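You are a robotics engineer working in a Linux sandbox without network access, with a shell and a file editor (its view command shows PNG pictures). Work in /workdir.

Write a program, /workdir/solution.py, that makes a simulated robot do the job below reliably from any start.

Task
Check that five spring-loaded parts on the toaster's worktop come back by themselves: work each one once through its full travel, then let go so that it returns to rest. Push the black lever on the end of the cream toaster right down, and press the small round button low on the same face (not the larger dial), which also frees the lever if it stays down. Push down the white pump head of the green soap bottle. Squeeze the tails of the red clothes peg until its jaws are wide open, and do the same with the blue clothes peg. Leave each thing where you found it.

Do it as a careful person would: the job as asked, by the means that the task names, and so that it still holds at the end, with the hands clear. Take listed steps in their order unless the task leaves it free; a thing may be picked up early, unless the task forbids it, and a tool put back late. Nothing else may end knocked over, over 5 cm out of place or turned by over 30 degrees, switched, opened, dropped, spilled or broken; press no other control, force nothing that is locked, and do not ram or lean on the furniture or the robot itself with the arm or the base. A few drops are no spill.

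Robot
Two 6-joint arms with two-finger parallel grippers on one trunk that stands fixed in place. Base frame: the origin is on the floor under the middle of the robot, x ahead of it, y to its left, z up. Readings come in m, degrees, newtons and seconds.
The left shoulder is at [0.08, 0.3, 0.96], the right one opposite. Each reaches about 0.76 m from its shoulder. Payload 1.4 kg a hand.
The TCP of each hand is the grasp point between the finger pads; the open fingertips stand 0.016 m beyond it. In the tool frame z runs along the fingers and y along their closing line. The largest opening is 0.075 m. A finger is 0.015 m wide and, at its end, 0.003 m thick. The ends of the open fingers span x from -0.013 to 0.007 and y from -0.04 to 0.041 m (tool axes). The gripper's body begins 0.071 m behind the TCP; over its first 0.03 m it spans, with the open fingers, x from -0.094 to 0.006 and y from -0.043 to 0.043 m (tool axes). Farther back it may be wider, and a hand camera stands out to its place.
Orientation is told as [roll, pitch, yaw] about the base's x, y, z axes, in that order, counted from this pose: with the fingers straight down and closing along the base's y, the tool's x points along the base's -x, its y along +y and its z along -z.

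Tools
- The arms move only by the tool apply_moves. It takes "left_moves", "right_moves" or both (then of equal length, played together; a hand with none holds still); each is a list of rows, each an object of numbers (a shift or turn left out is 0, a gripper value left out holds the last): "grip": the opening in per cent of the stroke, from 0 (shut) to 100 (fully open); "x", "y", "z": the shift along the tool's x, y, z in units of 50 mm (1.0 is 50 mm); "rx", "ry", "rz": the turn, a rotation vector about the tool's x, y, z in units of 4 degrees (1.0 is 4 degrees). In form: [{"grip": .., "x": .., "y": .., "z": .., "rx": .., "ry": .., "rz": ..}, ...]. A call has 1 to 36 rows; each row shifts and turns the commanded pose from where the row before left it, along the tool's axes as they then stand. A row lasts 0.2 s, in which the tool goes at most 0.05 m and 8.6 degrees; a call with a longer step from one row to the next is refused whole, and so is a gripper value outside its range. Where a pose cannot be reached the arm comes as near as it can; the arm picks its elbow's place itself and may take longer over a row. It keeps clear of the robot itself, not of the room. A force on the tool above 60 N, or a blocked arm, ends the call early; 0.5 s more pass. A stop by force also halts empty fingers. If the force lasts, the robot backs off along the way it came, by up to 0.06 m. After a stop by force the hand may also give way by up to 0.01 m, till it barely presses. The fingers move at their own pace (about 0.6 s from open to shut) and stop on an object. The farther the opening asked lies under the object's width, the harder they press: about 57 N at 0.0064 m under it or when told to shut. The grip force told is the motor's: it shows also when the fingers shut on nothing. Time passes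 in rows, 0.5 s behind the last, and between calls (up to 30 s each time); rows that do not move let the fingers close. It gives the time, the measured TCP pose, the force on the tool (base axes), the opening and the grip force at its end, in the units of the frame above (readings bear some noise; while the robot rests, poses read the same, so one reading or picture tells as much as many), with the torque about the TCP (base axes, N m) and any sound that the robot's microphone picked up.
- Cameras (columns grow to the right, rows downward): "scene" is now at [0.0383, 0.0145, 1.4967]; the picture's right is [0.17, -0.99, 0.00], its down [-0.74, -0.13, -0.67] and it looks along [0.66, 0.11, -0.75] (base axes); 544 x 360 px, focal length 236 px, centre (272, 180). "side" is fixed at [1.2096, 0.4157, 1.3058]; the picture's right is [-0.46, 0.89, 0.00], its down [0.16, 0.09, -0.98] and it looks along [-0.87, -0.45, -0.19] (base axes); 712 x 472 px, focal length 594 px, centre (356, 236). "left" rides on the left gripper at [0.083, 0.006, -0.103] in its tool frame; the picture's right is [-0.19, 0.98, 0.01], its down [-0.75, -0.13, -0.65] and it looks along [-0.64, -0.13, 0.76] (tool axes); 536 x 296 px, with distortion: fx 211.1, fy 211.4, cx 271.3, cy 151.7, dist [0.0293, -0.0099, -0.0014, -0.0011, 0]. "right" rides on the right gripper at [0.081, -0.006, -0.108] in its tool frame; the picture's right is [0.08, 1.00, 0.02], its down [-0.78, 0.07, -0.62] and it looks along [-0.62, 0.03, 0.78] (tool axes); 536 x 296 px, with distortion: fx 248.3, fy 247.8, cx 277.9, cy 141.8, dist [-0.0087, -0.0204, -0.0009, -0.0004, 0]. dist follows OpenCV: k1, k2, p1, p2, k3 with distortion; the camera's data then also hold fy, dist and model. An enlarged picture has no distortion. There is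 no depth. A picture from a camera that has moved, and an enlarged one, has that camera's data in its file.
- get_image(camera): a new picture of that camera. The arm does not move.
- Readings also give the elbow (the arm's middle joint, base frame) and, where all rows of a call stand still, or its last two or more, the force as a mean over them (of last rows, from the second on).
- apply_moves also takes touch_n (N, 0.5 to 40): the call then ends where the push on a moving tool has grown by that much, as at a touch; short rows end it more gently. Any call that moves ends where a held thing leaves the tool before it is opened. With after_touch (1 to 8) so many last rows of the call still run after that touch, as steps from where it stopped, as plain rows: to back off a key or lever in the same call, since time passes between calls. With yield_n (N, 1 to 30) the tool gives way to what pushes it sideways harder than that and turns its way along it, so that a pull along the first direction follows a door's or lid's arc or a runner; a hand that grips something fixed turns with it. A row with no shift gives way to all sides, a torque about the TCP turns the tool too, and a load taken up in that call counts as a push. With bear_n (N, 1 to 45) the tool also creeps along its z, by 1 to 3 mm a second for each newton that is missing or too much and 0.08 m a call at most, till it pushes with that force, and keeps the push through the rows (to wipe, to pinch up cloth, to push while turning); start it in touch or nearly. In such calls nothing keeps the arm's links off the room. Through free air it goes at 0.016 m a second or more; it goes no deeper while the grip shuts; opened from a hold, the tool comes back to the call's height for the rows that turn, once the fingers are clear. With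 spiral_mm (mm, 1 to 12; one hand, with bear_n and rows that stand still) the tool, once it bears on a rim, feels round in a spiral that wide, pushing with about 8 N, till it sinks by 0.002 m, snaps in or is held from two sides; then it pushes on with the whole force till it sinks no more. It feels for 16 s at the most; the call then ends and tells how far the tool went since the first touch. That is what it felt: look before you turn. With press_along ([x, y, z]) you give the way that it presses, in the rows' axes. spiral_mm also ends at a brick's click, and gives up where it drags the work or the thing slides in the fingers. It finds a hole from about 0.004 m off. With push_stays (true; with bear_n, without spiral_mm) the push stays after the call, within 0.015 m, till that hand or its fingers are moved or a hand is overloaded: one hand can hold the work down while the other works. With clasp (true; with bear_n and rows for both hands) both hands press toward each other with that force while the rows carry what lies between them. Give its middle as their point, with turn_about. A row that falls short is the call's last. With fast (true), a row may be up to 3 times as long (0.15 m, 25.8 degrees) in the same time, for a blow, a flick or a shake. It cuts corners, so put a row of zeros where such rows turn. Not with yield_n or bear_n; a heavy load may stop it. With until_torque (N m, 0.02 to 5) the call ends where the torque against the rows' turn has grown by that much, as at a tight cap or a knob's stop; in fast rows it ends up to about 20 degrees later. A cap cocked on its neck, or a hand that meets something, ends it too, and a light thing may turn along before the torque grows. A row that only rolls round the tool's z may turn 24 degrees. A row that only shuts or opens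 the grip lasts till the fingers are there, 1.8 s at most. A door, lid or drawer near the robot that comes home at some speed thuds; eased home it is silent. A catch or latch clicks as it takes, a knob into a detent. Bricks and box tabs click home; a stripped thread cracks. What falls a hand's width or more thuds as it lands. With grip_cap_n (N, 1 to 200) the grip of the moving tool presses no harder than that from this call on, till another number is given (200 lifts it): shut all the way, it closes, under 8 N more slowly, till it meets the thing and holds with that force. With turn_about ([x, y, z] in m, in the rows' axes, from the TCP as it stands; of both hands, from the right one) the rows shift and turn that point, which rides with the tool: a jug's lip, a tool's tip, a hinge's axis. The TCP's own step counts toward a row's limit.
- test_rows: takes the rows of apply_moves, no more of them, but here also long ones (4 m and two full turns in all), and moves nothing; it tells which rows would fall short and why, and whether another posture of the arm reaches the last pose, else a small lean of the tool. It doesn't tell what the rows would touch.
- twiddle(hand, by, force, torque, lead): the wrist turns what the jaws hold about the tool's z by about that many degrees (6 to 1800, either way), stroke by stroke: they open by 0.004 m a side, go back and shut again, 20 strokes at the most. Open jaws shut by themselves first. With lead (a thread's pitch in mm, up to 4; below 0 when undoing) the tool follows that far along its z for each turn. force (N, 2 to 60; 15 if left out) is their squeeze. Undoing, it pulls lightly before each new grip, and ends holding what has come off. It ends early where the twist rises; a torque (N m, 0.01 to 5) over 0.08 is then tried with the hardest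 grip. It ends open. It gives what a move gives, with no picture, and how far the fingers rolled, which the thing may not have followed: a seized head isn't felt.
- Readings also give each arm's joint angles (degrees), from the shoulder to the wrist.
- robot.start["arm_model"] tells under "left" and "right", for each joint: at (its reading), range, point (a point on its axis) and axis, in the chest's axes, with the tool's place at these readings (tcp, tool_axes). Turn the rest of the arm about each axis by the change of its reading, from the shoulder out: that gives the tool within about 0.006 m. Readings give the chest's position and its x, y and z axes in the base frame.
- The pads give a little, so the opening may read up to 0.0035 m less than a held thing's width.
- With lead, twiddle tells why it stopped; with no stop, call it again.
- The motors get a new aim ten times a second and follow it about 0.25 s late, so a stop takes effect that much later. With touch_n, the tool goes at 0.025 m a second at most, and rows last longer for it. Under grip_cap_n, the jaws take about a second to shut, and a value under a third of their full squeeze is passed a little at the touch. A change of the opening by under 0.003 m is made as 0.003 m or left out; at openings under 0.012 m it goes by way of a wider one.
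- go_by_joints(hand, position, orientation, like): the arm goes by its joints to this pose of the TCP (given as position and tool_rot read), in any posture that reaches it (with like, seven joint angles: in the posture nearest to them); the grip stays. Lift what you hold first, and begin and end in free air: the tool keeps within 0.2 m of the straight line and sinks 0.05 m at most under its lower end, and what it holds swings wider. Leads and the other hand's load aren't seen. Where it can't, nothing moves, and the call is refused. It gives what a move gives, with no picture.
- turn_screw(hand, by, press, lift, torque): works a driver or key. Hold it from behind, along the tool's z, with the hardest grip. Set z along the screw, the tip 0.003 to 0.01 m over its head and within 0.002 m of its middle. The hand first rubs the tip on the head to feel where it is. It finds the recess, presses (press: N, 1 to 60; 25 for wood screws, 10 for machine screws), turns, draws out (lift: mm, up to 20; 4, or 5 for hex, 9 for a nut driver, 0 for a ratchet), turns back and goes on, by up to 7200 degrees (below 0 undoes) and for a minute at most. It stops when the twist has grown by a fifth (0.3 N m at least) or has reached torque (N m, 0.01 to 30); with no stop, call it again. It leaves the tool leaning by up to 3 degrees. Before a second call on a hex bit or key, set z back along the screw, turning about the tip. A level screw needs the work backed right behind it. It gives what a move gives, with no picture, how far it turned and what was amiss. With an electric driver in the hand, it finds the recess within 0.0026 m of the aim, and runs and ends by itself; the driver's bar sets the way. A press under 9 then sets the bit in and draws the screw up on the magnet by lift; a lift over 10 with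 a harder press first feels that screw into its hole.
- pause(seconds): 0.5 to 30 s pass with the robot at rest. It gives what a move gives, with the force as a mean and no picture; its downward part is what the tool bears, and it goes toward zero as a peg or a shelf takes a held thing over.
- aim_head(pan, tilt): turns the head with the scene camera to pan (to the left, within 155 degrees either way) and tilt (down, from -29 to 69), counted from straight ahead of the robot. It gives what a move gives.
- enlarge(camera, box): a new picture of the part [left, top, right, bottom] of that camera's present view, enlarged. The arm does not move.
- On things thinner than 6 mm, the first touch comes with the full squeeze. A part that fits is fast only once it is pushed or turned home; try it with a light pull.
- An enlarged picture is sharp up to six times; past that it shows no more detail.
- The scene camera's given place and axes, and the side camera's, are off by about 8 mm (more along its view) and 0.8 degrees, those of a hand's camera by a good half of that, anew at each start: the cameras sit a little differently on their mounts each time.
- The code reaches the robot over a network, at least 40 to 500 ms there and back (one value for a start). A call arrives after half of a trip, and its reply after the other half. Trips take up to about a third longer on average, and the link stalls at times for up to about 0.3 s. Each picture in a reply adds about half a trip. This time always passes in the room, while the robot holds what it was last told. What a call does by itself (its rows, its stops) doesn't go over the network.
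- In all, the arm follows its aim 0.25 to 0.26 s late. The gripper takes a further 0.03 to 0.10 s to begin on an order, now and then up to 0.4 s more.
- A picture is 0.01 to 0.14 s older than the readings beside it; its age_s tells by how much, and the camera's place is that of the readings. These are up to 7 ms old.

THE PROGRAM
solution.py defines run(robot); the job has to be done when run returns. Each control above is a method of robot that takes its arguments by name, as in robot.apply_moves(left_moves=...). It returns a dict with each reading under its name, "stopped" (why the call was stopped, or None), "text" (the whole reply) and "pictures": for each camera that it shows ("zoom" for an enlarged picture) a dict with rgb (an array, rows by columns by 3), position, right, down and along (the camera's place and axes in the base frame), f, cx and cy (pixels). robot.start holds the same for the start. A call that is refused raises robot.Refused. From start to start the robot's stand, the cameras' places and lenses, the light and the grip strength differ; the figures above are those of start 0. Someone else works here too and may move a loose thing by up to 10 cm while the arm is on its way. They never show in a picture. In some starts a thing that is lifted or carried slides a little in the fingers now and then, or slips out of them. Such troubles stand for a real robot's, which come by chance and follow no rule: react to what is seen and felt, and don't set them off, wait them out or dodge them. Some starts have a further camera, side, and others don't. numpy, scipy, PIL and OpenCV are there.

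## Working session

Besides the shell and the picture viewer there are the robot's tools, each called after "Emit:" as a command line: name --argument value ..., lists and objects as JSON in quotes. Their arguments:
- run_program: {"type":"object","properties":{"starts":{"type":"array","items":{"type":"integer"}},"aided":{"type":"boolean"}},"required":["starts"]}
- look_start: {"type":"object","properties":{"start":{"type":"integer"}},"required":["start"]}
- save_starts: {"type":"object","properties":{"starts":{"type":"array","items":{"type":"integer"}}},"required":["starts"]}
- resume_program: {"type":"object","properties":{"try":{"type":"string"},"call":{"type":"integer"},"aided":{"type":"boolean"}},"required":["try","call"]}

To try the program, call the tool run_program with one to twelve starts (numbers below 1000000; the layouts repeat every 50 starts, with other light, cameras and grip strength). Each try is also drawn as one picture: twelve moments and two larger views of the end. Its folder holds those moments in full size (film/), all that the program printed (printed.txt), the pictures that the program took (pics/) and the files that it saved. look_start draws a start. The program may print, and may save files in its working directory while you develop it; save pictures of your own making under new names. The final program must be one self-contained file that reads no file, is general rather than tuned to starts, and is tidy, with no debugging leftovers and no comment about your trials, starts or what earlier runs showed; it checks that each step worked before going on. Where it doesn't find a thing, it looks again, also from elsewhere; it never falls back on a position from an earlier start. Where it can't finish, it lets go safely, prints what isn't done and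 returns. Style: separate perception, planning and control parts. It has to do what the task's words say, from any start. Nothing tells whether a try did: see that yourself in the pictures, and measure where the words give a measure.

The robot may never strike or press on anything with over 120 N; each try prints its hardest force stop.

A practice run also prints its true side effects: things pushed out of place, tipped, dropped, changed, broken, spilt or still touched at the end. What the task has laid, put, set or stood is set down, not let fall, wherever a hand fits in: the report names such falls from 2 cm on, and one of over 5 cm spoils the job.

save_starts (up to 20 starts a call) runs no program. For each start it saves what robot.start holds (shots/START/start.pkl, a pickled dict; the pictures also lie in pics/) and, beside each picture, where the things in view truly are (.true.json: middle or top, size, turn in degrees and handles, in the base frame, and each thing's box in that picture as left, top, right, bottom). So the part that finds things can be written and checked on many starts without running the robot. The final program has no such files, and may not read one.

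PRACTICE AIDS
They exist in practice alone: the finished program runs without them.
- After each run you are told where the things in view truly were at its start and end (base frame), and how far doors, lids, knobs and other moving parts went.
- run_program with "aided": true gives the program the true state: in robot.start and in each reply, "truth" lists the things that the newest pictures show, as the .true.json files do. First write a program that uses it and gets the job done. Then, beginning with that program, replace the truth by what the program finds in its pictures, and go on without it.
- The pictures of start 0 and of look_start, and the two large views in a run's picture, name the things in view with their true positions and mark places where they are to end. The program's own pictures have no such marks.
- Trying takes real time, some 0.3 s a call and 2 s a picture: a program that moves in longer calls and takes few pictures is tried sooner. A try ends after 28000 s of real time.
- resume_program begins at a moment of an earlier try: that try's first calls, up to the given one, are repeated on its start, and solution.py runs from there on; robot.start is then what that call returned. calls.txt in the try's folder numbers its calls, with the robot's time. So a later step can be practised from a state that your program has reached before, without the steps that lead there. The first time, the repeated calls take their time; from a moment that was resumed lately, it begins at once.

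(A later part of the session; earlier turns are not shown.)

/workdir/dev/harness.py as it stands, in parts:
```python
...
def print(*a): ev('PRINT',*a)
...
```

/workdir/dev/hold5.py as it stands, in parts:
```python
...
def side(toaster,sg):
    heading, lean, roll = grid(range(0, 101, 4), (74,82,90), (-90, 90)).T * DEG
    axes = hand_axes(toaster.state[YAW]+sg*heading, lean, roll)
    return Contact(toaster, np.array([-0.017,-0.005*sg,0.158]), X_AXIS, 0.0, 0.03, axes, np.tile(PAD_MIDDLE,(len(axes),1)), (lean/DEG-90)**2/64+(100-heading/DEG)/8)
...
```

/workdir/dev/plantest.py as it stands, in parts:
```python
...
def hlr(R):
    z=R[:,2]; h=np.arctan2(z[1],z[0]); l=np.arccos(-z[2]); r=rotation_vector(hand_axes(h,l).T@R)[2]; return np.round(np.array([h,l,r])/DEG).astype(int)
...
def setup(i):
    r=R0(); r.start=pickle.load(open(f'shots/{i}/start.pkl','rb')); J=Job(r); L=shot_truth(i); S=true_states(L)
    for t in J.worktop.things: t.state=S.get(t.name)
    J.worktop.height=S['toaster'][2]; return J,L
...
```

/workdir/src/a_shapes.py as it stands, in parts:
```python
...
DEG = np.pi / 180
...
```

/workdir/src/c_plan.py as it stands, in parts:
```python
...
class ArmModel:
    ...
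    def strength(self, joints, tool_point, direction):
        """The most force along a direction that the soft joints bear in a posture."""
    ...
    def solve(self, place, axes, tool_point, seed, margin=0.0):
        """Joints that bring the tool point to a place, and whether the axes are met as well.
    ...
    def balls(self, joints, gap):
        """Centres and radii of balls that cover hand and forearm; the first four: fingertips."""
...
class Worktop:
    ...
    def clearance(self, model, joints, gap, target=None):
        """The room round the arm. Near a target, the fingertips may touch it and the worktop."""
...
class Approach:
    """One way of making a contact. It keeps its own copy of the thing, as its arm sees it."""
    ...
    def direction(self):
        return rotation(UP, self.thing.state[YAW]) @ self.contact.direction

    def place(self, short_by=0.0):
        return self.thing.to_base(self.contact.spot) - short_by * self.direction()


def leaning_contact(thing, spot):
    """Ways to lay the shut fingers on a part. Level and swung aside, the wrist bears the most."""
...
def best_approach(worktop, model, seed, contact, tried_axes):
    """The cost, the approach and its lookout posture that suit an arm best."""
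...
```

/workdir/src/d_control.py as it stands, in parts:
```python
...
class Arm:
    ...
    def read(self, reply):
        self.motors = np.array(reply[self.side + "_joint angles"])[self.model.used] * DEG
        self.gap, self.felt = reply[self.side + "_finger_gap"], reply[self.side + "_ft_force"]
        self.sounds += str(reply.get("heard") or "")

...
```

```bash
cd /workdir && cat dev/build.sh; echo ------; cat dev/harness.py; echo ------; cat dev/plantest.py; echo -----; cat dev/hold8.py; echo ----; cat dev/common.py; ls runs/084_start460324; sed -n 60,125p runs/084_start460324/calls.txt
```

```text
#!/bin/sh
# build.sh final | build.sh [step words to keep]
cd /workdir; cat src/*.py > solution.py
[ "$1" = final ] || { echo "ONLY='$*'.split()" >> solution.py; cat dev/harness.py >> solution.py; }
python3 -c "import solution"
------

# ==== development harness
import pickle, traceback, time as _time
np.set_printoptions(precision=4,suppress=True,linewidth=200)
EV=[]
def ev(*a): EV.append(f'{len(REC.log)-1:3d} '+' '.join(str(x) for x in a))
class Rec:
    def __init__(s,robot):
        s.r=robot; s.start=robot.start; s.Refused=robot.Refused; s.log=[('start',{},robot.start)]; s.truth={}; s.last=robot.start; s.note(robot.start)
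    def note(s,r):
        for t in r.get('truth',[]):
            k=t['name']
            if k=='clothes peg':
                J=[j for j in r['truth'] if 'peg jaw' in j['name']] or [j for j in s.truth.values() if 'peg jaw' in j['name']]
                J=[j for j in J if np.linalg.norm(np.array(j['pivot'])-t['centre'])<.02]
                k=J[0]['name']+'b' if J else 'x'
            s.truth[k]=t
    def __getattr__(s,n):
        def f(**k):
            r=getattr(s.r,n)(**k); s.log.append((n,k,r)); s.note(r)
            if 'left_position' in r: s.last=r
            if r.get('heard') or r['stopped']: ev('HEARD/STOP',r.get('heard'),r['stopped'])
            return r
        return f
def true_states(L):
    N={t['name']:t for t in L}; S={}
    if 'toaster' in N:
        t=N['toaster']; y=(t['yaw']+90)*DEG
        S['toaster']=np.r_[np.array(t['centre'][:2])-0.135*np.array([np.cos(y),np.sin(y)]),t['foot_top_z'][0],y,1,N['toaster lever']['now'] if 'toaster lever' in N else 0]
    if 'washing-up liquid pump' in N:
        t=N['washing-up liquid pump']; S['soap bottle']=np.r_[t['centre'][:2],t['foot_top_z'][0],(t['yaw']-90)*DEG,1,0]
    for nm,j in(('red peg','seventh clothes peg jaw'),('blue peg','ninth clothes peg jaw')):
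        if j in N:
            c=[t for t in L if t['name']=='clothes peg' and np.linalg.norm(np.array(t['centre'])-N[j]['pivot'])<0.015]
            if c: S[nm]=np.r_[N[j]['pivot'],(c[0]['yaw']-90)*DEG,c[0]['size'][1]/0.072,N[j]['now']*DEG]
    return S
def vs(thing):
    t=true_states(list(REC.truth.values())).get(thing.name)
    if t is None or thing.state is None: return thing.state
    d=thing.state-t; d[3]=(d[3]+np.pi)%(2*np.pi)-np.pi
    return 'err',(d*[1e3,1e3,1e3,1/DEG,100,1e3]).round(1).tolist()
def nows():
    return [REC.truth.get(k,{}).get('now') for k in('toaster lever','toaster cancel button','washing-up liquid pump head','seventh clothes peg jaw','ninth clothes peg jaw')]
def moved(name):
    a=[x for x in (true_states(r.get('truth',[])).get(name) for c,k,r in REC.log) if x is not None]
    return a and ((a[-1]-a[0])[:4]*[1e3,1e3,1e3,1/DEG]).round().astype(int).tolist()
FITS={}; DRIVES=[]
_fit=fit_outline
def fit_outline(tone,draw,guess,spread,reach,slack,hidden=None):
    r=_fit(tone,draw,guess,spread,reach,slack,hidden)
    FITS.setdefault(CUR[0],[]).append((r[1],draw(r[0]),None if hidden is None else np.packbits(hidden),guess,r[0])); return r
def wrap(cls,name,after):
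    f=getattr(cls,name)
    def g(s,*a,**k):
        r=None
        try:
            r=f(s,*a,**k); return r
        finally: after(s,r,*a,**k)
    setattr(cls,name,g)
CUR=[0]
wrap(View,'__init__',lambda s,r,p:setattr(s,'idx',len(REC.log)-1))
wrap(View,'tone',lambda s,r,c:CUR.__setitem__(0,s.idx))
def mets(): return [round(float(f[0]),2) for f in FITS.get(len(REC.log)-1,[])][-6:]
def rel(arm): return arm.approach and ((arm.tip()-arm.approach.place())@rotation(UP,arm.approach.thing.state[YAW])*1e3).round(1).tolist()
wrap(Eyes,'_confirm',lambda s,r,t,g:ev('head',t.name,mets(),vs(t)))
wrap(Eyes,'is_at_rest',lambda s,r,t:ev('rest',t.name,r,mets()))
wrap(Eyes,'check_mount',lambda s,r,a:ev('mount',a.side,mets(),a.model.mount[0]))
_lk=Eyes.look; LOOKS=[]
def look(s,a,rough=False,travel=None):
    t=a.approach.thing
    i=len(REC.log); LOOKS.append((i,a.side,t.name,a.motors.copy(),a.offsets.copy(),a.gap,a.model.mount,t.state.copy(),true_states(list(REC.truth.values())).get(t.name),dict(rough=rough,travel=travel),a.approach.tool_point,a.approach.contact.spot))
    try: return _lk(s,a,rough,travel)
    finally: ev('look',t.name,[round(float(f[0]),2) for f in FITS.get(i,[])],vs(t),'off',(a.offsets/DEG).round(1).tolist(),'rel',rel(a),'trav',round(t.state[5],4))
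Eyes.look=look
wrap(Arm,'go',lambda s,r,p,*x,**k:ev('go',s.side,'miss',((s.tip()-p)*1e3).round(1).tolist(),'rel',rel(s)))
wrap(Arm,'bear',lambda s,r,p,f=0,*x,**k:ev('bear',round(float(f),1),'rel',rel(s),'F',REC.last[s.side+'_ft_force'],nows(),moved(s.approach.thing.name)))
wrap(Arm,'grip',lambda s,r,*x,**k:ev('grip',s.side,s.gap,REC.last[s.side+'_finger_force'],'rel',rel(s),nows(),s.approach and moved(s.approach.thing.name)))
_play=play
def play(moves):
    try: _play(moves)
    finally:
        for s,rows in moves.items():
            if len(rows)==12 and s.approach and getattr(s,'strk',0): ev('bear stroke',s.side,round(float(s.force),1),'rel',rel(s),'F',REC.last[s.side+'_ft_force'],nows(),moved(s.approach.thing.name))
            s.strk=0
for _n in('up_stroke','down_stroke'): wrap(Arm,_n,lambda s,r,*a:setattr(s,'strk',1))
for _n in('lean_home','press_button','squeeze'): wrap(Job,_n,lambda s,r,t,_n=_n,**k:ev('DID',_n,getattr(t,'name',''),[(a.side[0],round(float(a.force),1),a.gap,rel(a)) for a in s.arms if a.approach],nows()))
wrap(Arm,'slide',lambda s,r,p,R:ev('grip slide rel',rel(s),'tipover',round(np.arcsin(R[2,1])/DEG),'askew',round(np.arcsin(R[:,1]@s.approach.thing.forward())/DEG),nows(),moved(s.approach.thing.name)))
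_ba=best_approach
def best_approach(w,m,seed,c,*a,**k):
    r=_ba(w,m,seed,c,*a,**k)
    if r[1] is not None:
        R=r[1].axes; z=R[:,2]; h=np.arctan2(z[1],z[0]); l=np.arccos(np.clip(-z[2],-1,1)); ro=rotation_vector(hand_axes(h,l).T@R)[2]
        ev('plan',c.thing.name,round(r[0],1),np.round(np.array([h,l,ro])/DEG).astype(int).tolist(),'tipover',round(np.arcsin(R[2,1])/DEG),'askew',round(np.arcsin(R[:,1]@c.thing.forward())/DEG))
    return r
_at=Job.attempt
Job.attempt=lambda s,name,*a: _at(s,name,*a) if not ONLY or any(k in name for k in ONLY) else True
_ji=Job.__init__
def _init(s,robot):
    global JOB
    JOB=s; _ji(s,robot)
Job.__init__=_init
_run=run; _print=print
def print(*a): ev('PRINT',*a)
def run(robot):
    global REC
    REC=Rec(robot)
    try: _run(REC)
    except Exception: ev(traceback.format_exc())
    finally:
        S0={}; S1=true_states(list(REC.truth.values()))
        for c,k,r in REC.log[::-1]: S0.update(true_states(r.get('truth',[])))
        ev('END t',REC.last['time_s'],'cpu',round(_time.process_time()),'moved',[(k[:4],int(1e3*np.linalg.norm((S1[k]-S0[k])[:3])),int(round((S1[k]-S0[k])[3]/DEG))) for k in S0])
        pickle.dump(REC.log,open('log.pkl','wb')); pickle.dump((FITS,DRIVES,LOOKS),open('fits.pkl','wb')); open('events.txt','w').write('\n'.join(EV)+'\n')
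------
exec(open('/workdir/dev/common.py').read())
import time
class R0: pass
def hlr(R):
    z=R[:,2]; h=np.arctan2(z[1],z[0]); l=np.arccos(-z[2]); r=rotation_vector(hand_axes(h,l).T@R)[2]; return np.round(np.array([h,l,r])/DEG).astype(int)
PG=grid((0, 180), range(-25, 26, 5), range(-28, 45, 4),range(-20, 21, 4)).astype(int)
def setup(i):
    r=R0(); r.start=pickle.load(open(f'shots/{i}/start.pkl','rb')); J=Job(r); L=shot_truth(i); S=true_states(L)
    for t in J.worktop.things: t.state=S.get(t.name)
    J.worktop.height=S['toaster'][2]; return J,L
if __name__=='__main__':
  for i in map(int,sys.argv[2:]):
    J,L=setup(i); W=J.worktop; T=W.toaster; B=W.bottle
    C={'l':leaning_contact(T,T.SPOTS[0],T.PART,T.STROKE),'h':leaning_contact(T,T.TOP_SPOT,T.TOP,0.001),'b':poking_contact(T),'p':leaning_contact(B,B.SPOTS[0],B.PART,B.STROKE)}|{k:pinching_contact(p) for k,p in zip('ru',W.pegs) if p.state is not None}
    for k,c in C.items():
        if k not in sys.argv[1]: continue
        T.state[5]=0.076*(k in 'bh'); t0=time.time()
        P=[(*best_approach(W,a.model,a.rest,c,[]),a) for a in J.arms if not(k=='b' and W.busy_arm and a is held)]; cost,ap,q,a=min(P,key=lambda p:p[0])
        if not np.isfinite(cost): print(i,k,'NONE'); continue
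        qe,_=a.model.solve(ap.place(-c.stroke),ap.axes,ap.tool_point,q)
        path=route(W,a.model,a.rest,q,c.gap)
        sh=a.model.share_in_view(q[None],c.thing.marks(c.thing.state[5]),c.gap)[0]
        d=hlr(ap.axes) if k in 'lbph' else PG[np.abs(c.axes-ap.axes).sum((1,2)).argmin()]
        print(i,k,a.side[0],f'{cost:.1f}',d,np.round(qe/DEG).astype(int),'room',[int(1e3*x) for x in(W.clearance(a.model,qe,c.gap,c.thing),W.clearance(a.model,q,c.gap),W.clearance(a.model,path,c.gap).min())],'S',a.model.strength(qe,ap.tool_point,ap.direction()),f'view {sh:.1f}')
        W.busy_arm=a.model.balls(qe,0) if k=='h' else None; held=a
-----
exec(open('/workdir/dev/hold4.py').read().split("for i in map")[0])
def gapb(a,x,b,y):
    c1,r1=a.model.balls(x,0); c2,r2=b.model.balls(y,0.01); return int(1e3*(cdist(c1,c2)-r1[:,None]-r2).min())
for i in map(int,sys.argv[1:]):
    J,L=setup(i); W=J.worktop; T=W.toaster; l,r=J.arms; c1=holding_contact(T)
    cl=best_approach(W,l.model,l.rest,c1,[])[0]
    cost,ap,q=best_approach(W,r.model,r.rest,c1,[]); d1,qe=desc(r,cost,ap,q,c1,W)
    qh,met=r.model.solve(ap.place(),level_axes(T,70*DEG),ap.tool_point,qe,margin=4*DEG)
    room=int(1e3*W.clearance(r.model,qh,c1.gap,T))
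    W.busy_arm=r.model.balls(qh,0.01); c2=poking_contact(T)
    c,a2,q2=best_approach(W,l.model,l.rest,c2,[]); d2,ql=desc(l,c,a2,q2,c2,W); g=''
    if ql is not None:
        al=ql+l.model.lead(ql,a2.tool_point,22.5*T.forward()); ar=qh+r.model.lead(qh,PAD_MIDDLE,-12*T.forward()); g=gapb(l,al,r,qh),gapb(l,al,r,ar)
    print(i,int(T.state[YAW]/DEG),f'{cost:.0f}/{cl:.0f}',int(met),room,'|',d2,g,flush=True)
----
import sys,glob,pickle,json
sys.path.insert(0,'/workdir/tmp')
from mont import mont
exec(compile(''.join(open(f).read() for f in sorted(glob.glob('/workdir/src/*.py'))),'solution.py','exec'))
np.set_printoptions(precision=3,suppress=True,linewidth=200)
def getlog(n): return pickle.load(open(rundir(n)+'/log.pkl','rb'))
def overlay(view,shapes,hidden=None,img=None):
    im=np.ascontiguousarray((view.rgb if img is None else img).astype(np.uint8))
    if not isinstance(shapes[0],list): shapes=[shapes]
    z=np.zeros(im.shape[:2],np.uint8)
    b,n,_,_=match_outline([z.astype(np.float32)]*len(shapes),shapes,z if hidden is None else hidden,3)
    for u,v in np.round(b@np.vstack(sum(shapes,[]))).astype(int): im[v,u]=(0,255,255)
    if hidden is not None: cv2.drawContours(im,cv2.findContours(hidden,cv2.RETR_LIST,cv2.CHAIN_APPROX_NONE)[0],-1,(255,0,255),1)
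    return im
def raxes(r,s): return Rotation.from_euler('xyz',r[s+'_tool_rot'],degrees=True).as_matrix()@FINGERS_DOWN
def shot_truth(i):
    T={}
    for f in glob.glob(f'/workdir/shots/{i}/pics/*.true.json'):
        for t in json.load(open(f))['things']: T[(t['name'],tuple(t['centre']))]=t
    return list(T.values())
def true_states(L):
    N={t['name']:t for t in L}; S={}
    if 'toaster' in N:
        t=N['toaster']; y=(t['yaw']+90)*DEG
        S['toaster']=np.r_[np.array(t['centre'][:2])-0.135*np.array([np.cos(y),np.sin(y)]),t['foot_top_z'][0],y,1,N['toaster lever']['now'] if 'toaster lever' in N else 0]
    if 'washing-up liquid pump' in N:
        t=N['washing-up liquid pump']; S['soap bottle']=np.r_[t['centre'][:2],t['foot_top_z'][0],(t['yaw']-90)*DEG,1,0]
    for nm,j in(('red peg','seventh clothes peg jaw'),('blue peg','ninth clothes peg jaw')):
        if j in N:
            c=[t for t in L if t['name']=='clothes peg' and np.linalg.norm(np.array(t['centre'])-N[j]['pivot'])<0.015]
            if c: S[nm]=np.r_[N[j]['pivot'],(c[0]['yaw']-90)*DEG,c[0]['size'][1]/0.072,N[j]['now']*DEG]
    return S
def sdiff(a,b):
    d=a-b; d[3]=(d[3]+np.pi)%(2*np.pi)-np.pi
    return (d*[1e3,1e3,1e3,1/DEG,100,1e3]).round(1)
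SHOTS=sorted(int(p.split('/')[-1]) for p in glob.glob('/workdir/shots/*'))
_fit=fit_outline
CALLS=[]
def fit_outline(tone,draw,guess,spread,reach,slack,hidden=None):
    r=_fit(tone,draw,guess,spread,reach,slack,hidden); CALLS[:]=[(tone,draw,guess,spread,hidden,r)]; return r
def refine(cases,p0,sig,setshape,iters=4,minmet=0.5):
    p=np.array(p0,float); p0=p.copy(); sig=np.array(sig,float)*np.ones(len(p))
    for it in range(iters):
        H=np.eye(len(p)); g=-(p-p0)/sig; rms=[]; mets=[]
        for c in cases:
            setshape(p); c(); tone,draw,guess,spread,hidden,(x,met)=CALLS[0]; mets.append(met)
            if met<minmet: continue
            hidden=np.zeros(tone[0].shape,np.uint8) if hidden is None else hidden
            b,n,m,cl=match_outline(tone,draw(x),hidden,5); d0=draw; draw=lambda x:sum(d0(x),[]); pts=b@np.vstack(draw(x))
            w=cl/(1+m**2)*min(1,100/len(m)); rms.append(np.median(abs(m[cl])))
            spread=np.asarray(spread); free=np.diag(spread)[spread>0]; ch=(x-guess)[spread>0]/spread[spread>0]
            A=np.array([((b@np.vstack(draw(x+.01*f))-pts)*n).sum(1)/.01 for f in free])
            B=[]
            for f in np.diag(sig):
                setshape(p+.01*f); B.append(((b@np.vstack(draw(x))-pts)*n).sum(1)/.01)
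            B=np.array(B); Ai=np.linalg.inv(A*w@A.T+np.eye(len(A))); C=B*w@A.T
            H+=B*w@B.T-C@Ai@C.T; g+=B*w@m-C@Ai@(A*w@m-ch)
        p=p+np.linalg.solve(H,g)*sig
        print(it,len(rms),'/',len(cases),'med miss',round(np.mean(rms),2),'met',round(np.mean(mets),2),p.round(1))
    print('sd',(np.sqrt(np.diag(np.linalg.inv(H)))*sig).round(1)); setshape(p); return p

def rundir(n):
    n,_,s=str(n).partition('s'); return glob.glob(f'/workdir/runs/{int(n):03d}_start{s or "*"}')[0]
calls.txt
film
film.png
pics
printed.txt
solution.py
60 94.5 s apply_moves
61 94.8 s enlarge
62 96.6 s apply_moves
63 98.0 s apply_moves
64 99.4 s apply_moves
65 100.8 s apply_moves
66 102.2 s apply_moves
67 103.6 s apply_moves
68 105.0 s apply_moves
69 106.4 s apply_moves
70 107.8 s apply_moves
71 111.0 s apply_moves
72 112.6 s apply_moves
73 114.8 s apply_moves
74 119.4 s apply_moves
75 120.4 s go_by_joints
76 120.7 s enlarge
77 122.0 s enlarge
78 122.5 s enlarge
79 123.1 s enlarge
80 124.5 s enlarge
81 125.1 s enlarge
82 125.8 s enlarge
83 126.7 s enlarge
84 129.2 s apply_moves
85 135.1 s apply_moves
86 135.4 s enlarge
87 139.6 s apply_moves
88 139.8 s enlarge
89 141.8 s apply_moves
90 142.1 s enlarge
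91 143.4 s enlarge
92 145.2 s apply_moves
93 145.4 s enlarge
94 147.2 s apply_moves
95 150.4 s apply_moves
96 150.7 s enlarge
97 152.6 s apply_moves
98 152.9 s enlarge
99 156.5 s apply_moves
100 159.1 s apply_moves
101 164.7 s apply_moves
102 165.7 s go_by_joints
103 165.9 s enlarge
104 166.4 s enlarge
105 167.0 s enlarge
106 167.5 s enlarge
107 168.8 s enlarge
108 169.4 s enlarge
109 170.1 s enlarge
110 171.1 s enlarge
111 174.8 s apply_moves
112 179.8 s apply_moves
113 180.1 s enlarge
114 184.0 s apply_moves
115 184.3 s enlarge
116 186.0 s apply_moves
117 186.3 s enlarge
118 188.0 s apply_moves
119 189.2 s apply_moves
120 190.6 s apply_moves
121 192.2 s apply_moves
122 193.8 s apply_moves
123 195.6 s apply_moves
124 197.2 s apply_moves
125 199.0 s apply_moves
```

Emit:
save_starts --starts '[460324]'

```text
shots/460324: start.pkl, pics/000_scene.true.json, pics/000_right.true.json, pics/000_left.true.json, pics/000_side.true.json
```

```bash
cd /workdir && sed -n '/^class Thing/,$p' src/a_shapes.py | sed -n 1,175p; cat dev/mc.py; grep -l "second hand" runs/*/printed.txt runs/*/events.txt 2>/dev/null
```

```text
class Thing:
    """A thing on the worktop. Its state is x, y, z, yaw, scale and its sprung part's travel."""

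    RESTS = (0.0,)
    SPREAD = (0.02, 0.02, 0.02, 6 * DEG, 0, 0)
    MOST_STROKES = 4
    CRISP_SHARE = 0.6

    def __init__(self, name, *colours):
        self.name, self.colours = name, colours
        self.state = None

    def to_base(self, points, state=None):
        state = self.state if state is None else state
        return state[PLACE] + state[SCALE] * np.asarray(points) @ rotation(UP, state[YAW]).T

    def to_local(self, points):
        return (points - self.state[PLACE]) @ rotation(UP, self.state[YAW]) / self.state[SCALE]

    def with_travel(self, travel):
        return np.append(self.state[:TRAVEL], travel)

    def forward(self):
        return rotation(UP, self.state[YAW])[:, 0]

    def variants(self, guess):
        """The states from which a fit has to begin so as not to miss the true one."""
        return [guess]

    def corners(self, state=None):
        """Points all round its coloured pieces, in the base frame."""
        state = self.state if state is None else state
        return self.to_base(np.vstack(sum(self.layers(state[TRAVEL]), [])), state)

    def marks(self, travel):
        """A few points from each of its coloured pieces, in the base frame."""
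        pieces = sum(self.layers(travel), [])
        return self.to_base(np.vstack([piece[::len(piece) // 8] for piece in pieces]))

    def distance(self, points):
        local = self.to_local(points)
        return np.min([box_distance(local, block) for block in self.blocks()], axis=0)

    def blocks(self):
        return self.layers(self.state[TRAVEL])[0]

    def layers(self, travel):
        """For each of its colours, the convex pieces that show it."""
        raise NotImplementedError


class Toaster(Thing):
    """Origin on the worktop under the middle of the end face; x points into the toaster."""

    STROKE = 0.076
    RESTS = (0.0, STROKE)
    STANDS = 15     # the level push that it takes without sliding
    BODY = grid((0, 0.27), (-0.085, 0.085), (0, 0.175))
    TOP = grid((0.012, 0.258), (-0.065, 0.065), (0.175, 0.19))
    SLOT = np.vstack([grid((-0.0012, -0.0006), (-0.0035, 0.0035), [0.0724]),
                      grid((-0.0012, 0.0037), (-0.0035, 0.0035), [0.16])])
    PART = rounded_box((-0.0247, -0.0036), (-0.0165, 0.0165), (0.1527, 0.163), 0.003)
    BUTTON = lathed([(0.0054, -0.004), (0.0064, -0.003), (0.0064, 0)])[:, ::-1] + (0, 0.03, 0.038)
    DIAL = lathed([(0.0111, -0.01), (0.0117, -0.001)])[:, ::-1] + (0, -0.03, 0.038)
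    LEVER_TOP, LEVER_MIDDLE = np.array([(-0.016, 0, 0.163), (-0.017, 0, 0.158)])
    BUTTON_FACE = np.array([-0.004, 0.03, 0.038])
    BLOB_MIDDLES = (BUTTON.mean(0), DIAL.mean(0))
    BLOB_AREA = (0.5e-4, 10e-4)
    YAWS = np.arange(-100, 61, 8) * DEG

    def layers(self, travel):
        return [[self.SLOT, self.PART - travel * UP, self.BUTTON, self.DIAL]]

    def blocks(self):
        return super().blocks() + [self.BODY, self.TOP]


class Bottle(Thing):
    """Origin under the middle of the bottle; x points along the spout."""

    STROKE = 0.016
    MOST_STROKES = 2    # each one gives a dose of soap
    RADIUS, TOP = 0.032, 0.135
    BODY = lathed([(0.03, 0), (0.0315, 0.004), (RADIUS, 0.105), (0.0303, 0.1105), (0.013, 0.1245)])
    LABEL = lathed([(RADIUS + 0.001, 0.027), (RADIUS + 0.001, 0.086)], range(-84, 85, 12))
    PART = rounded_box((-0.014, 0.05), (-0.012, 0.012), (0.1585, 0.1705), 0.004)
    HEAD_TOP, SPOUT_TOP = np.array([(-0.003, 0, 0.1705), (0.037, 0, 0.1705)])
    BLOB_MIDDLES = (np.array([0, 0, 0.07]),)
    BLOB_AREA = (15e-4, 120e-4)
    YAWS = (0.0,)
    CRISP_SHARE = 0.42

    def layers(self, travel):
        return [[self.BODY], [self.LABEL], [self.PART - travel * UP]]

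    def distance(self, points):
        local = self.to_local(points)
        section = np.stack([np.hypot(local[..., 0], local[..., 1]), local[..., 2]], axis=-1)
        body = box_distance(section, grid((-self.RADIUS, self.RADIUS), (0, self.TOP)))
        return np.minimum(body, box_distance(local, self.PART))


class Peg(Thing):
    """Origin under the pivot; x points to the tails."""

    STROKE = 16 * DEG
    JAWS, TAIL_WIDTH, THICKNESS = -0.026, 0.0175, 0.0095
    SQUEEZED_WIDTH = (0.004, 0.009)
    HALF = np.array([(x, y, z) for z in (0, THICKNESS) for x, y in [
        (-0.0335, 0), (-0.0335, 0.0038), (0, 0.0065), (0.038, 0.0087), (0.038, 0.0063), (-0.001, 0)]])
    BLOB_MIDDLES = (np.array([0.003, 0, 0.005]),)
    BLOB_AREA = (2e-4, 20e-4)
    YAWS = np.arange(0, 360, 10) * DEG
    SPREAD = (0.02, 0.02, 0, 4 * DEG, 0.03, 0)

    def __init__(self, name, colour):
        super().__init__(name, colour)
        self.tails = 0.0275     # the x from which on the fingers are to cover it for a squeeze
        self.as_found = None    # its state as the head camera last saw it untouched

    def layers(self, travel):
        half = self.HALF @ rotation(UP, travel / 2)
        return [[half, half * (1, -1, 1)]]

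    def turn_back(self):
        return (self.as_found[YAW] - self.state[YAW] + np.pi) % (2 * np.pi) - np.pi

    def is_astray(self):
        return self.as_found is not None and (
            abs(self.turn_back()) > 24 * DEG or np.hypot(*(self.state - self.as_found)[:2]) > 0.04)

    def variants(self, guess):
        return [np.append(guess[PLACE], (guess[YAW] + flip, size, guess[TRAVEL]))
                for flip in (0, np.pi) for size in (0.95, 1.05)]


# The gripper in its tool frame; y of a finger counts from its pad.
FINGER_END = np.vstack([grid((-0.006, 0.0055), (0.0002, 0.0028), [0.0148]),
                        grid((-0.028, 0.0058), (0.0004, 0.0072), [-0.0112])])
FINGER_ROOT = np.vstack([FINGER_END[4:], grid((-0.094, 0.006), (0, 0.028), [-0.058, -0.07])])
GRIPPER_BODY = grid((-0.094, 0.006), (-0.045, 0.045), (-0.087, -0.066))
PAD_EDGE = np.vstack([np.linspace(a, b, 20) for a, b in itertools.pairwise(
    [(0.007, 0, -0.01), (0.007, 0, 0.016), (-0.006, 0, 0.016), (-0.022, 0, -0.003)])])
FINGER_BACK = np.array([(x, np.interp(z, (-0.058, -0.0112, 0.0148), (0.028, 0.0072, 0.0028)), z)
                        for z in np.linspace(-0.05, 0.0148, 28)
                        for x in np.linspace(0.85 * z - 0.0185, 0.0055, 12)])
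PAD_MIDDLE = np.array([-0.002, 0, 0.009])
FULL_GAP = 0.075

# Balls (x, y, z, radius) that cover a finger, its end first, and the rest of the gripper.
FINGER_BALLS = np.array([(0.003, 0.001, 0.012, 0.004), (-0.006, 0.001, 0.011, 0.004),
                         (0, 0.004, -0.02, 0.007), (-0.025, 0.004, -0.017, 0.006),
                         (-0.003, 0.011, -0.042, 0.01), (-0.045, 0.008, -0.038, 0.009),
                         (-0.002, 0.02, -0.063, 0.009), (-0.045, 0.02, -0.06, 0.009),
                         (-0.07, 0.015, -0.055, 0.009), (-0.087, 0.018, -0.063, 0.009)])
BODY_BALLS = np.vstack([grid((-0.004, -0.044, -0.084), (-0.033, 0, 0.033), [-0.077], [0.012]),
                        grid([-0.044], [0], (-0.11, -0.14, -0.175), [0.034]),
                        [(-0.08, 0, -0.1, 0.02)]])


def both_fingers(points, gap):
    outer = points + (0, gap / 2, 0)
    return [outer, outer * (1, -1, 1)]


import sys,pickle,numpy as np
sys.path.insert(0,'/workdir')
import solution as S
DEG=S.DEG
T=pickle.load(open('tmp/layouts.pkl','rb')); start=pickle.load(open('shots/0/start.pkl','rb'))
class R0: pass
def one(seed):
    g=np.random.default_rng(seed); r=R0(); r.start=start; J=S.Job(r); W=J.worktop
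    t=T[g.choice(list(T))]['toaster'].copy(); W.toaster.state=t; W.height=t[2]
    box={'soap bottle':([-.231,.149,-150],[-.12,.262,-35]),'red peg':([-.225,.04,-60],[-.093,.135,60]),'blue peg':([-.22,-.12,-60],[-.093,.02,60])}
    while True:
        for th in W.things[1:]:
            x=g.uniform(*box[th.name]); th.state=np.r_[W.toaster.to_base([x[0],x[1],0]),t[3]+x[2]*DEG,1,0]
        if W.bottle.distance(W.pegs[0].corners()).min()>0.015 and W.pegs[1].distance(W.pegs[0].corners()).min()>0.02: break
    out={}
    for k in sys.argv[1]:
        W.toaster.state[5]=0.076*(k=='b')
        c={'l':lambda:S.leaning_contact(W.toaster,W.toaster.LEVER_TOP),'b':lambda:S.poking_contact(W.toaster),'p':lambda:S.leaning_contact(W.bottle,W.bottle.HEAD_TOP),'r':lambda:S.pinching_contact(W.pegs[0],.0275),'u':lambda:S.pinching_contact(W.pegs[1],.0275)}[k]()
        cost,ap,q,a=min([(*S.best_approach(W,a.model,a.rest,c,[]),a) for a in J.arms],key=lambda p:p[0])
        info=[seed,round(cost,1),c.thing.state[[0,1,3]].round(3).tolist(),W.bottle.state[:2].round(3).tolist()]
        if np.isfinite(cost):
            qe,_=a.model.solve(ap.place(),ap.axes,ap.tool_point,q); R=ap.axes
            info+=[a.side[0],'tip',round(np.arcsin(R[2,1])/DEG),'askew',round(np.arcsin(R[:,1]@c.thing.forward())/DEG),'room',round(1e3*W.clearance(a.model,qe,c.gap,c.thing)),'seen',round(float(W.share_seen(a.model,qe[None],c)[0]),2)]
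        out[k]=info
    return out
if __name__=='__main__':
    from multiprocessing import Pool
    A=Pool(2).map(one,eval(sys.argv[2]))
    for k in sys.argv[1]:
        v=sorted([a[k] for a in A],key=lambda x:-x[1]); print(k,'cost quantiles 50/80/90/95',[v[int(len(v)*q)][1] for q in(.5,.2,.1,.05)])
        for x in v[:int(sys.argv[3])]: print('  ',*x)
runs/050_start50/printed.txt
runs/084_start460324/printed.txt
runs/023_start0/events.txt
runs/039_start0/events.txt
runs/040_start0/events.txt
runs/041_start0/events.txt
runs/043_start0/events.txt
runs/051_start50/events.txt
```

```bash
cd /workdir && nproc; grep -h "second hand" runs/050_start50/printed.txt runs/0{23,39,40,41,43}_start0/events.txt runs/051_start50/events.txt; cat > dev/pump2.py <<'EOF'
import os; os.environ['OMP_NUM_THREADS']='1'; os.environ['OPENBLAS_NUM_THREADS']='1'
exec(open('/workdir/dev/plantest.py').read().split("if __name__")[0])
def info(a,ap,q,W):
    c=ap.contact; depth=c.stroke+0.0004*42
    qe,met=a.model.solve(ap.place(-depth),ap.axes,ap.tool_point,q); q0,_=a.model.solve(ap.place(0.008),ap.axes,ap.tool_point,q)
    return q0,int(a.model.strength(qe,ap.tool_point,ap.direction())),np.round(qe/DEG).astype(int).tolist()
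def pair(J,first=None):
    W=J.worktop; B=W.bottle; W.busy_arm=None
    c1,c2=leaning_contact(B,B.HEAD_TOP),leaning_contact(B,B.SPOUT_TOP)
    P=[(*best_approach(W,a.model,a.rest,c1,[]),a) for a in J.arms if first in(None,a.side)]
    cost,ap,q,a=min(P,key=lambda p:p[0])
    s=f'costs {[round(p[0],1) for p in P]}'
    if not np.isfinite(cost): return s+' NONE',0,0
    q0,S1,qe=info(a,ap,q,W); s+=f' {a.side[0]} {hlr(ap.axes).tolist()} S {S1}'
    if S1>=42: return s,S1,0
    W.busy_arm=a.model.balls(q0,0); b=[x for x in J.arms if x is not a][0]
    cost,ap2,q2=best_approach(W,b.model,b.rest,c2,[])
    if not np.isfinite(cost): return s+' SECOND NONE',S1,0
    _,S2,qe2=info(b,ap2,q2,W)
    return s+f' | {cost:.1f} {hlr(ap2.axes).tolist()} S {S2}',S1,S2
def one(i):
    J,L=setup(i); B=J.worktop.bottle
    return f'{i} {B.state[:2].round(3)} {B.state[3]/DEG:.0f} '+pair(J)[0]
if __name__=='__main__':
    from multiprocessing import Pool
    for s in Pool(2).imap(one,[int(x) for x in sys.argv[1:]]): print(s,flush=True)
EOF
time python3 dev/pump2.py 460324 $(seq 0 49)
```

```text
2
second hand: the soap bottle is not where it was seen
253 PRINT second hand: the soap bottle is not where it was seen
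 30 PRINT second hand: the soap bottle is not where it was seen
 28 PRINT second hand: the soap bottle is not where it was seen
 72 PRINT second hand: the soap bottle is not where it was seen
113 PRINT second hand: the soap bottle is not where it was seen
102 PRINT second hand: the soap bottle is not where it was seen
460324 [ 0.643 -0.009] -139 costs [np.float64(21.5), np.float64(22.7)] l [-68, 86, -90] S 24 | 20.4 [56, 66, 90] S 24
0 [0.68 0.15] -108 costs [np.float64(18.9), inf] l [-60, 90, -90] S 28 | 28.6 [64, 82, -90] S 14
1 [0.642 0.131] -143 costs [np.float64(17.3), inf] l [-72, 90, -90] S 34 | 24.2 [68, 86, 90] S 20
2 [0.609 0.073] -163 costs [np.float64(15.9), np.float64(26.3)] l [-76, 90, -90] S 35 | 21.8 [68, 70, 90] S 23
3 [0.549 0.048] -151 costs [np.float64(11.9), np.float64(17.4)] l [-80, 90, -90] S 40 | 15.7 [84, 70, 90] S 31
4 [0.585 0.107] -84 costs [np.float64(11.3), np.float64(22.0)] l [-76, 90, -90] S 41 | 23.1 [8, 70, -90] S 21
5 [0.684 0.06 ] -138 costs [np.float64(24.3), np.float64(inf)] l [-60, 90, -90] S 23 | 25.0 [48, 74, 90] S 18
6 [0.688 0.063] -199 costs [np.float64(35.7), np.float64(30.3)] r [68, 86, -90] S 15 | 18.2 [-72, 90, -90] S 30
7 [0.625 0.068] -167 costs [np.float64(16.9), np.float64(26.9)] l [-76, 90, -90] S 33 | 22.0 [68, 74, 90] S 23
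8 [0.635 0.082] -107 costs [np.float64(16.4), np.float64(26.1)] l [-72, 90, -90] S 32 | 23.0 [60, 74, 90] S 21
9 [0.567 0.174] -87 costs [np.float64(7.9), np.float64(26.7)] l [-68, 90, -90] S 46
10 [0.546 0.207] -140 costs [np.float64(6.3), inf] l [-64, 90, -90] S 48
11 [0.502 0.146] -103 costs [np.float64(5.7), np.float64(17.4)] l [-72, 86, -90] S 48
12 [0.592 0.174] -145 costs [np.float64(12.0), inf] l [-68, 90, -90] S 42
13 [0.584 0.085] -108 costs [np.float64(11.8), np.float64(20.6)] l [-76, 90, -90] S 39 | 19.7 [-4, 74, -90] S 25
14 [0.612 0.086] -171 costs [np.float64(15.6), np.float64(26.2)] l [-80, 90, -90] S 37 | 21.3 [72, 74, 90] S 23
15 [0.604 0.154] -84 costs [np.float64(12.0), np.float64(26.9)] l [-72, 90, -90] S 41 | 24.2 [68, 86, 90] S 20
16 [0.617 0.158] -106 costs [np.float64(14.8), np.float64(31.5)] l [-72, 90, -90] S 39 | 24.2 [68, 90, 90] S 20
17 [0.536 0.101] -186 costs [np.float64(9.1), np.float64(19.2)] l [-80, 90, -90] S 48
18 [0.62  0.165] -138 costs [np.float64(13.8), inf] l [-68, 90, -90] S 37 | 24.9 [68, 86, 90] S 19
19 [0.561 0.16 ] -170 costs [np.float64(7.6), np.float64(25.3)] l [-72, 90, -90] S 47
20 [0.566 0.038] -152 costs [np.float64(12.8), np.float64(20.0)] l [-80, 90, -90] S 37 | 16.8 [80, 70, 90] S 30
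21 [0.662 0.133] -190 costs [np.float64(19.7), np.float64(32.5)] l [-68, 90, -90] S 31 | 27.7 [56, 86, 90] S 16
22 [0.577 0.136] -156 costs [np.float64(11.0), np.float64(26.9)] l [-72, 90, -90] S 42
23 [0.562 0.099] -135 costs [np.float64(9.0), np.float64(20.8)] l [-76, 90, -90] S 43
24 [ 0.643 -0.009] -139 costs [np.float64(21.0), np.float64(22.5)] l [-68, 86, -90] S 24 | 20.4 [56, 66, 90] S 24
25 [0.53  0.118] -153 costs [np.float64(6.4), np.float64(22.3)] l [-76, 90, -90] S 48
26 [0.596 0.288] -127 costs [np.float64(9.7), inf] l [-56, 90, -90] S 44
27 [0.56  0.096] -158 costs [np.float64(11.4), np.float64(20.2)] l [-76, 90, -90] S 42
28 [0.631 0.136] -183 costs [np.float64(17.0), np.float64(30.2)] l [-72, 86, -90] S 33 | 25.6 [64, 86, 90] S 18
29 [0.546 0.143] -108 costs [np.float64(6.2), np.float64(21.9)] l [-72, 90, -90] S 47
30 [0.529 0.188] -177 costs [np.float64(7.4), np.float64(24.7)] l [-68, 90, -90] S 48
31 [0.503 0.233] -102 costs [np.float64(5.3), np.float64(27.1)] l [-60, 86, -90] S 48
32 [0.552 0.099] -164 costs [np.float64(9.6), np.float64(20.1)] l [-80, 90, -90] S 46
33 [0.61  0.145] -130 costs [np.float64(13.7), np.float64(44.6)] l [-68, 90, -90] S 37 | 24.2 [60, 74, 90] S 19
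34 [0.589 0.202] -161 costs [np.float64(10.6), np.float64(41.6)] l [-64, 90, -90] S 43
35 [0.535 0.169] -158 costs [np.float64(6.5), np.float64(24.8)] l [-68, 90, -90] S 47
36 [0.594 0.126] -186 costs [np.float64(13.0), np.float64(25.1)] l [-76, 90, -90] S 41 | 22.3 [72, 74, 90] S 21
37 [0.541 0.173] -96 costs [np.float64(6.0), np.float64(23.6)] l [-68, 90, -90] S 48
38 [0.637 0.163] -150 costs [np.float64(16.1), inf] l [-68, 90, -90] S 35 | 26.2 [20, 82, -90] S 17
39 [0.522 0.208] -129 costs [np.float64(5.9), np.float64(41.5)] l [-64, 90, -90] S 48
40 [0.591 0.172] -134 costs [np.float64(10.7), inf] l [-68, 90, -90] S 42
41 [0.589 0.075] -163 costs [np.float64(13.5), np.float64(22.3)] l [-76, 90, -90] S 37 | 18.0 [84, 78, 90] S 28
42 [0.517 0.172] -145 costs [np.float64(6.8), np.float64(23.9)] l [-68, 90, -90] S 48
43 [0.606 0.083] -117 costs [np.float64(15.5), np.float64(23.9)] l [-76, 90, -90] S 36 | 21.8 [0, 86, -90] S 23
44 [0.576 0.208] -115 costs [np.float64(8.1), np.float64(40.6)] l [-64, 90, -90] S 45
45 [0.544 0.159] -77 costs [np.float64(6.7), np.float64(22.8)] l [-72, 90, -90] S 48
46 [0.608 0.092] -75 costs [np.float64(13.8), np.float64(23.1)] l [-72, 90, -90] S 35 | 25.1 [24, 62, -90] S 18
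47 [0.596 0.186] -126 costs [np.float64(10.7), inf] l [-68, 90, -90] S 42
48 [0.588 0.133] -130 costs [np.float64(11.0), np.float64(29.5)] l [-72, 90, -90] S 41 | 21.2 [76, 78, 90] S 23
49 [0.632 0.093] -95 costs [np.float64(15.0), np.float64(26.1)] l [-72, 90, -90] S 33 | 24.1 [8, 74, -90] S 19
real	0m29.131s
user	0m54.247s
sys	0m2.427s
```

```bash
cd /workdir && cat > dev/pump3.py <<'EOF'
exec(open('/workdir/dev/pump2.py').read().split("\nif __name__")[0])
for i in map(int,sys.argv[1:]):
    J,L=setup(i); W=J.worktop; B=W.bottle
    for f in('left','right'): print(i,f,pair(J,f)[0])
    l,r=J.arms; c=leaning_contact(B,B.SPOUT_TOP); every=Approach(c,slice(None)); busy=W.busy_arm
    q=np.tile(l.rest,(len(c.costs),1))
    for depth in(c.stroke,-0.02):
        q,met=l.model.solve(every.place(-depth),c.axes,c.tool_points,q,margin=6*DEG)
        W.busy_arm=None; r0=W.clearance(l.model,q,0,B); W.busy_arm=busy; r1=W.clearance(l.model,q,0,B)
        print(depth,met.sum(),(met&(r0>.005)).sum(),(met&(r1>.005)).sum(),r1[met].max())
EOF
python3 dev/pump3.py 460324 20 6; ls runs/084_start460324/pics | sed -n 1,200p | tr '\n' ' '
```

```text
460324 left costs [np.float64(21.5)] l [-68, 86, -90] S 24 | 20.4 [56, 66, 90] S 24
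460324 right costs [np.float64(22.7)] r [-16, 86, -90] S 25 SECOND NONE
0.016 403 399 0 -0.013482327783903743
-0.02 357 357 0 -0.008384551478373681
20 left costs [np.float64(12.8)] l [-80, 90, -90] S 37 | 16.8 [80, 70, 90] S 30
20 right costs [np.float64(20.0)] r [-20, 90, -90] S 33 SECOND NONE
0.016 503 495 0 -0.0031901489089895645
-0.02 484 484 1 0.0051145937361859566
6 left costs [np.float64(35.7)] l [-56, 90, -90] S 22 | 30.6 [52, 82, 90] S 17
6 right costs [np.float64(30.3)] r [68, 86, -90] S 15 | 18.2 [-72, 90, -90] S 30
0.016 422 422 256 0.020849584742966495
-0.02 390 390 255 0.017717302760023253
```

```bash
cd /workdir && cat > dev/pump4.py <<'EOF'
import glob,re,ast,numpy as np
rows=[]
for f in sorted(glob.glob('runs/0[4-9]*/events.txt')):
    L=open(f).read().split('\n'); out=[]; on=False; F={}; true=None
    for l in L:
        if 'bear stroke' in l or (on and ' bear ' in l):
            m=re.search(r'bear (stroke (\w+) )?([-\d.]+) rel .*? F (\[.*?\]) (\[.*?\])',l)
            if not m: continue
            n=ast.literal_eval(m[5])
            if n[2] is None: continue
            if n[2]>0.004: on=True; true=n[2]; out.append(f'{(m[2] or "+")[0]}{float(m[3]):.0f}:{1e3*true:.1f}')
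            elif on: on=False
        elif on and 'look soap' in l:
            t=float(l.split('trav')[-1]); out.append(f'see {1e3*t:.1f}'); rows.append((true,t))
    if out: print(f.split('/')[1],*out)
r=np.array(rows); d=1e3*(r[:,1]-r[:,0]); print(len(d),d.mean(),d.std(),np.percentile(d,[0,2,10,50,90,98,100]))
EOF
python3 dev/pump4.py | cut -c1-150
```

```text
041_start0 l25:16.0 r13:16.0 see 16.7 +29:16.0 +29:16.0 see 15.9
041_start3 l22:16.0 r16:16.0 see 16.0 +26:16.0 see 16.4
041_start5 l22:16.0 r16:16.0 see 14.0 +25:16.0 see 16.8
041_start6 r13:16.0 l25:16.0 see 15.0 +28:16.0 see 14.5
041_start7 l23:16.0 r15:16.0 see 14.2 +27:16.0 see 14.2
043_start0 l25:16.0 r13:16.0 see 15.9 +29:16.0 see 15.8
043_start13 l23:16.0 r15:16.0 see 12.9 +27:16.0 see 11.2 see 11.2
043_start16 l24:16.0 r14:16.0 see 16.6 +28:16.0 see 16.9
043_start17 l38:16.0 see 12.9 +42:16.0 see 13.3
043_start18 l26:16.0 r12:16.0 see 14.2 +30:16.0 see 14.7
043_start19 l38:16.0 see 16.7 +42:16.0 see 16.1
043_start51 l23:16.0 r15:16.0 see 14.9 +27:16.0 see 15.3
043_start53 l22:16.0 r16:16.0 see 15.7 +26:16.0 see 15.5
048_start4 l24:16.0 r14:16.0 see 12.8 +28:16.0 see 13.1 +32:16.0 see 12.9
048_start52 l21:15.0 r17:15.0 see 11.9 +25:15.5 see 12.4
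049_start4 l24:16.0 r14:16.0 see 23.1 +28:16.0 see 12.4
049_start52 l21:16.0 r17:16.0 see 17.0 +25:16.0 see 17.2
049_start56 r13:16.0 l25:16.0 see 15.5 +29:16.0 see 16.1
051_start50 l25:16.0 r13:16.0 see 16.5 +27:16.0 see 17.1
051_start54 l38:16.0 see 16.9 +41:16.0 see 17.0
051_start57 l22:16.0 r16:16.0 see 13.1 +26:16.0 see 14.0 +30:16.0 see 13.8
051_start60 l38:16.0 see 16.0 +42:16.0 see 15.5
072_start80 l38:16.0 see 14.5 +42:16.0 see 14.5
072_start81 l38:16.0 see 17.5 +42:16.0 see 17.3
072_start82 l38:16.0 see 14.3 +42:16.0 see 14.3
072_start83 l24:16.0 r14:16.0 see 14.0 +28:16.0 see 21.2
072_start84 l38:16.0 see 14.0 +42:16.0 see 14.1
072_start85 l38:16.0 see 14.4 +42:16.0 see 14.4
072_start86 l24:16.0 r14:16.0 see 12.9 +28:16.0 see 13.2
072_start87 l38:16.0 see 17.7 +42:16.0 see 17.5
072_start88 l25:16.0 r13:16.0 see 13.1 +29:16.0 see 13.6 +33:16.0 see 13.0
072_start89 l38:16.0 see 15.4 +42:16.0 see 17.1 l38:16.0 see 17.0 +42:16.0 see 17.5 +43:16.0 see 17.2
072_start90 l38:16.0 see 29.4 +42:16.0 see 17.4
072_start91 l20:16.0 r18:16.0 see 13.9 +24:16.0 see 14.0
076_start89 l38:16.0 see 17.1 +42:16.0 see 17.4
076_start92 l38:16.0 see 15.1 +42:16.0 see 15.9 +46:16.0 see 15.4
076_start93 l22:16.0 r16:16.0 see 26.7 +26:16.0 see 26.7
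076_start94 l38:16.0 see 15.9 +42:16.0 see 16.4
076_start95 l38:16.0 see 22.0 +42:16.0 see 22.8 +46:16.0 see 17.3
076_start96 l25:16.0 r13:16.0 see 12.0 +29:16.0 see 11.9
076_start97 l38:16.0 see 14.6 +41:16.0 see 14.8
076_start98 l24:16.0 r14:16.0 see 14.7 +28:16.0 see 15.0
076_start99 l24:16.0 r14:16.0 see 13.9 +28:16.0 see 11.9
082_start12 l38:16.0 see 13.9 +41:16.0 see 14.0
082_start3 l22:16.0 r16:16.0 see 16.2 +26:16.0 see 16.2
082_start34 l38:16.0 see 15.7 +42:16.0 see 16.2
082_start536427 l38:16.0 see 15.3 +42:16.0 see 15.1
103 -0.33203883495145675 2.966944542929973 [-4.8   -4.1   -3.1   -0.7    1.48  10.556 13.4  ]
```

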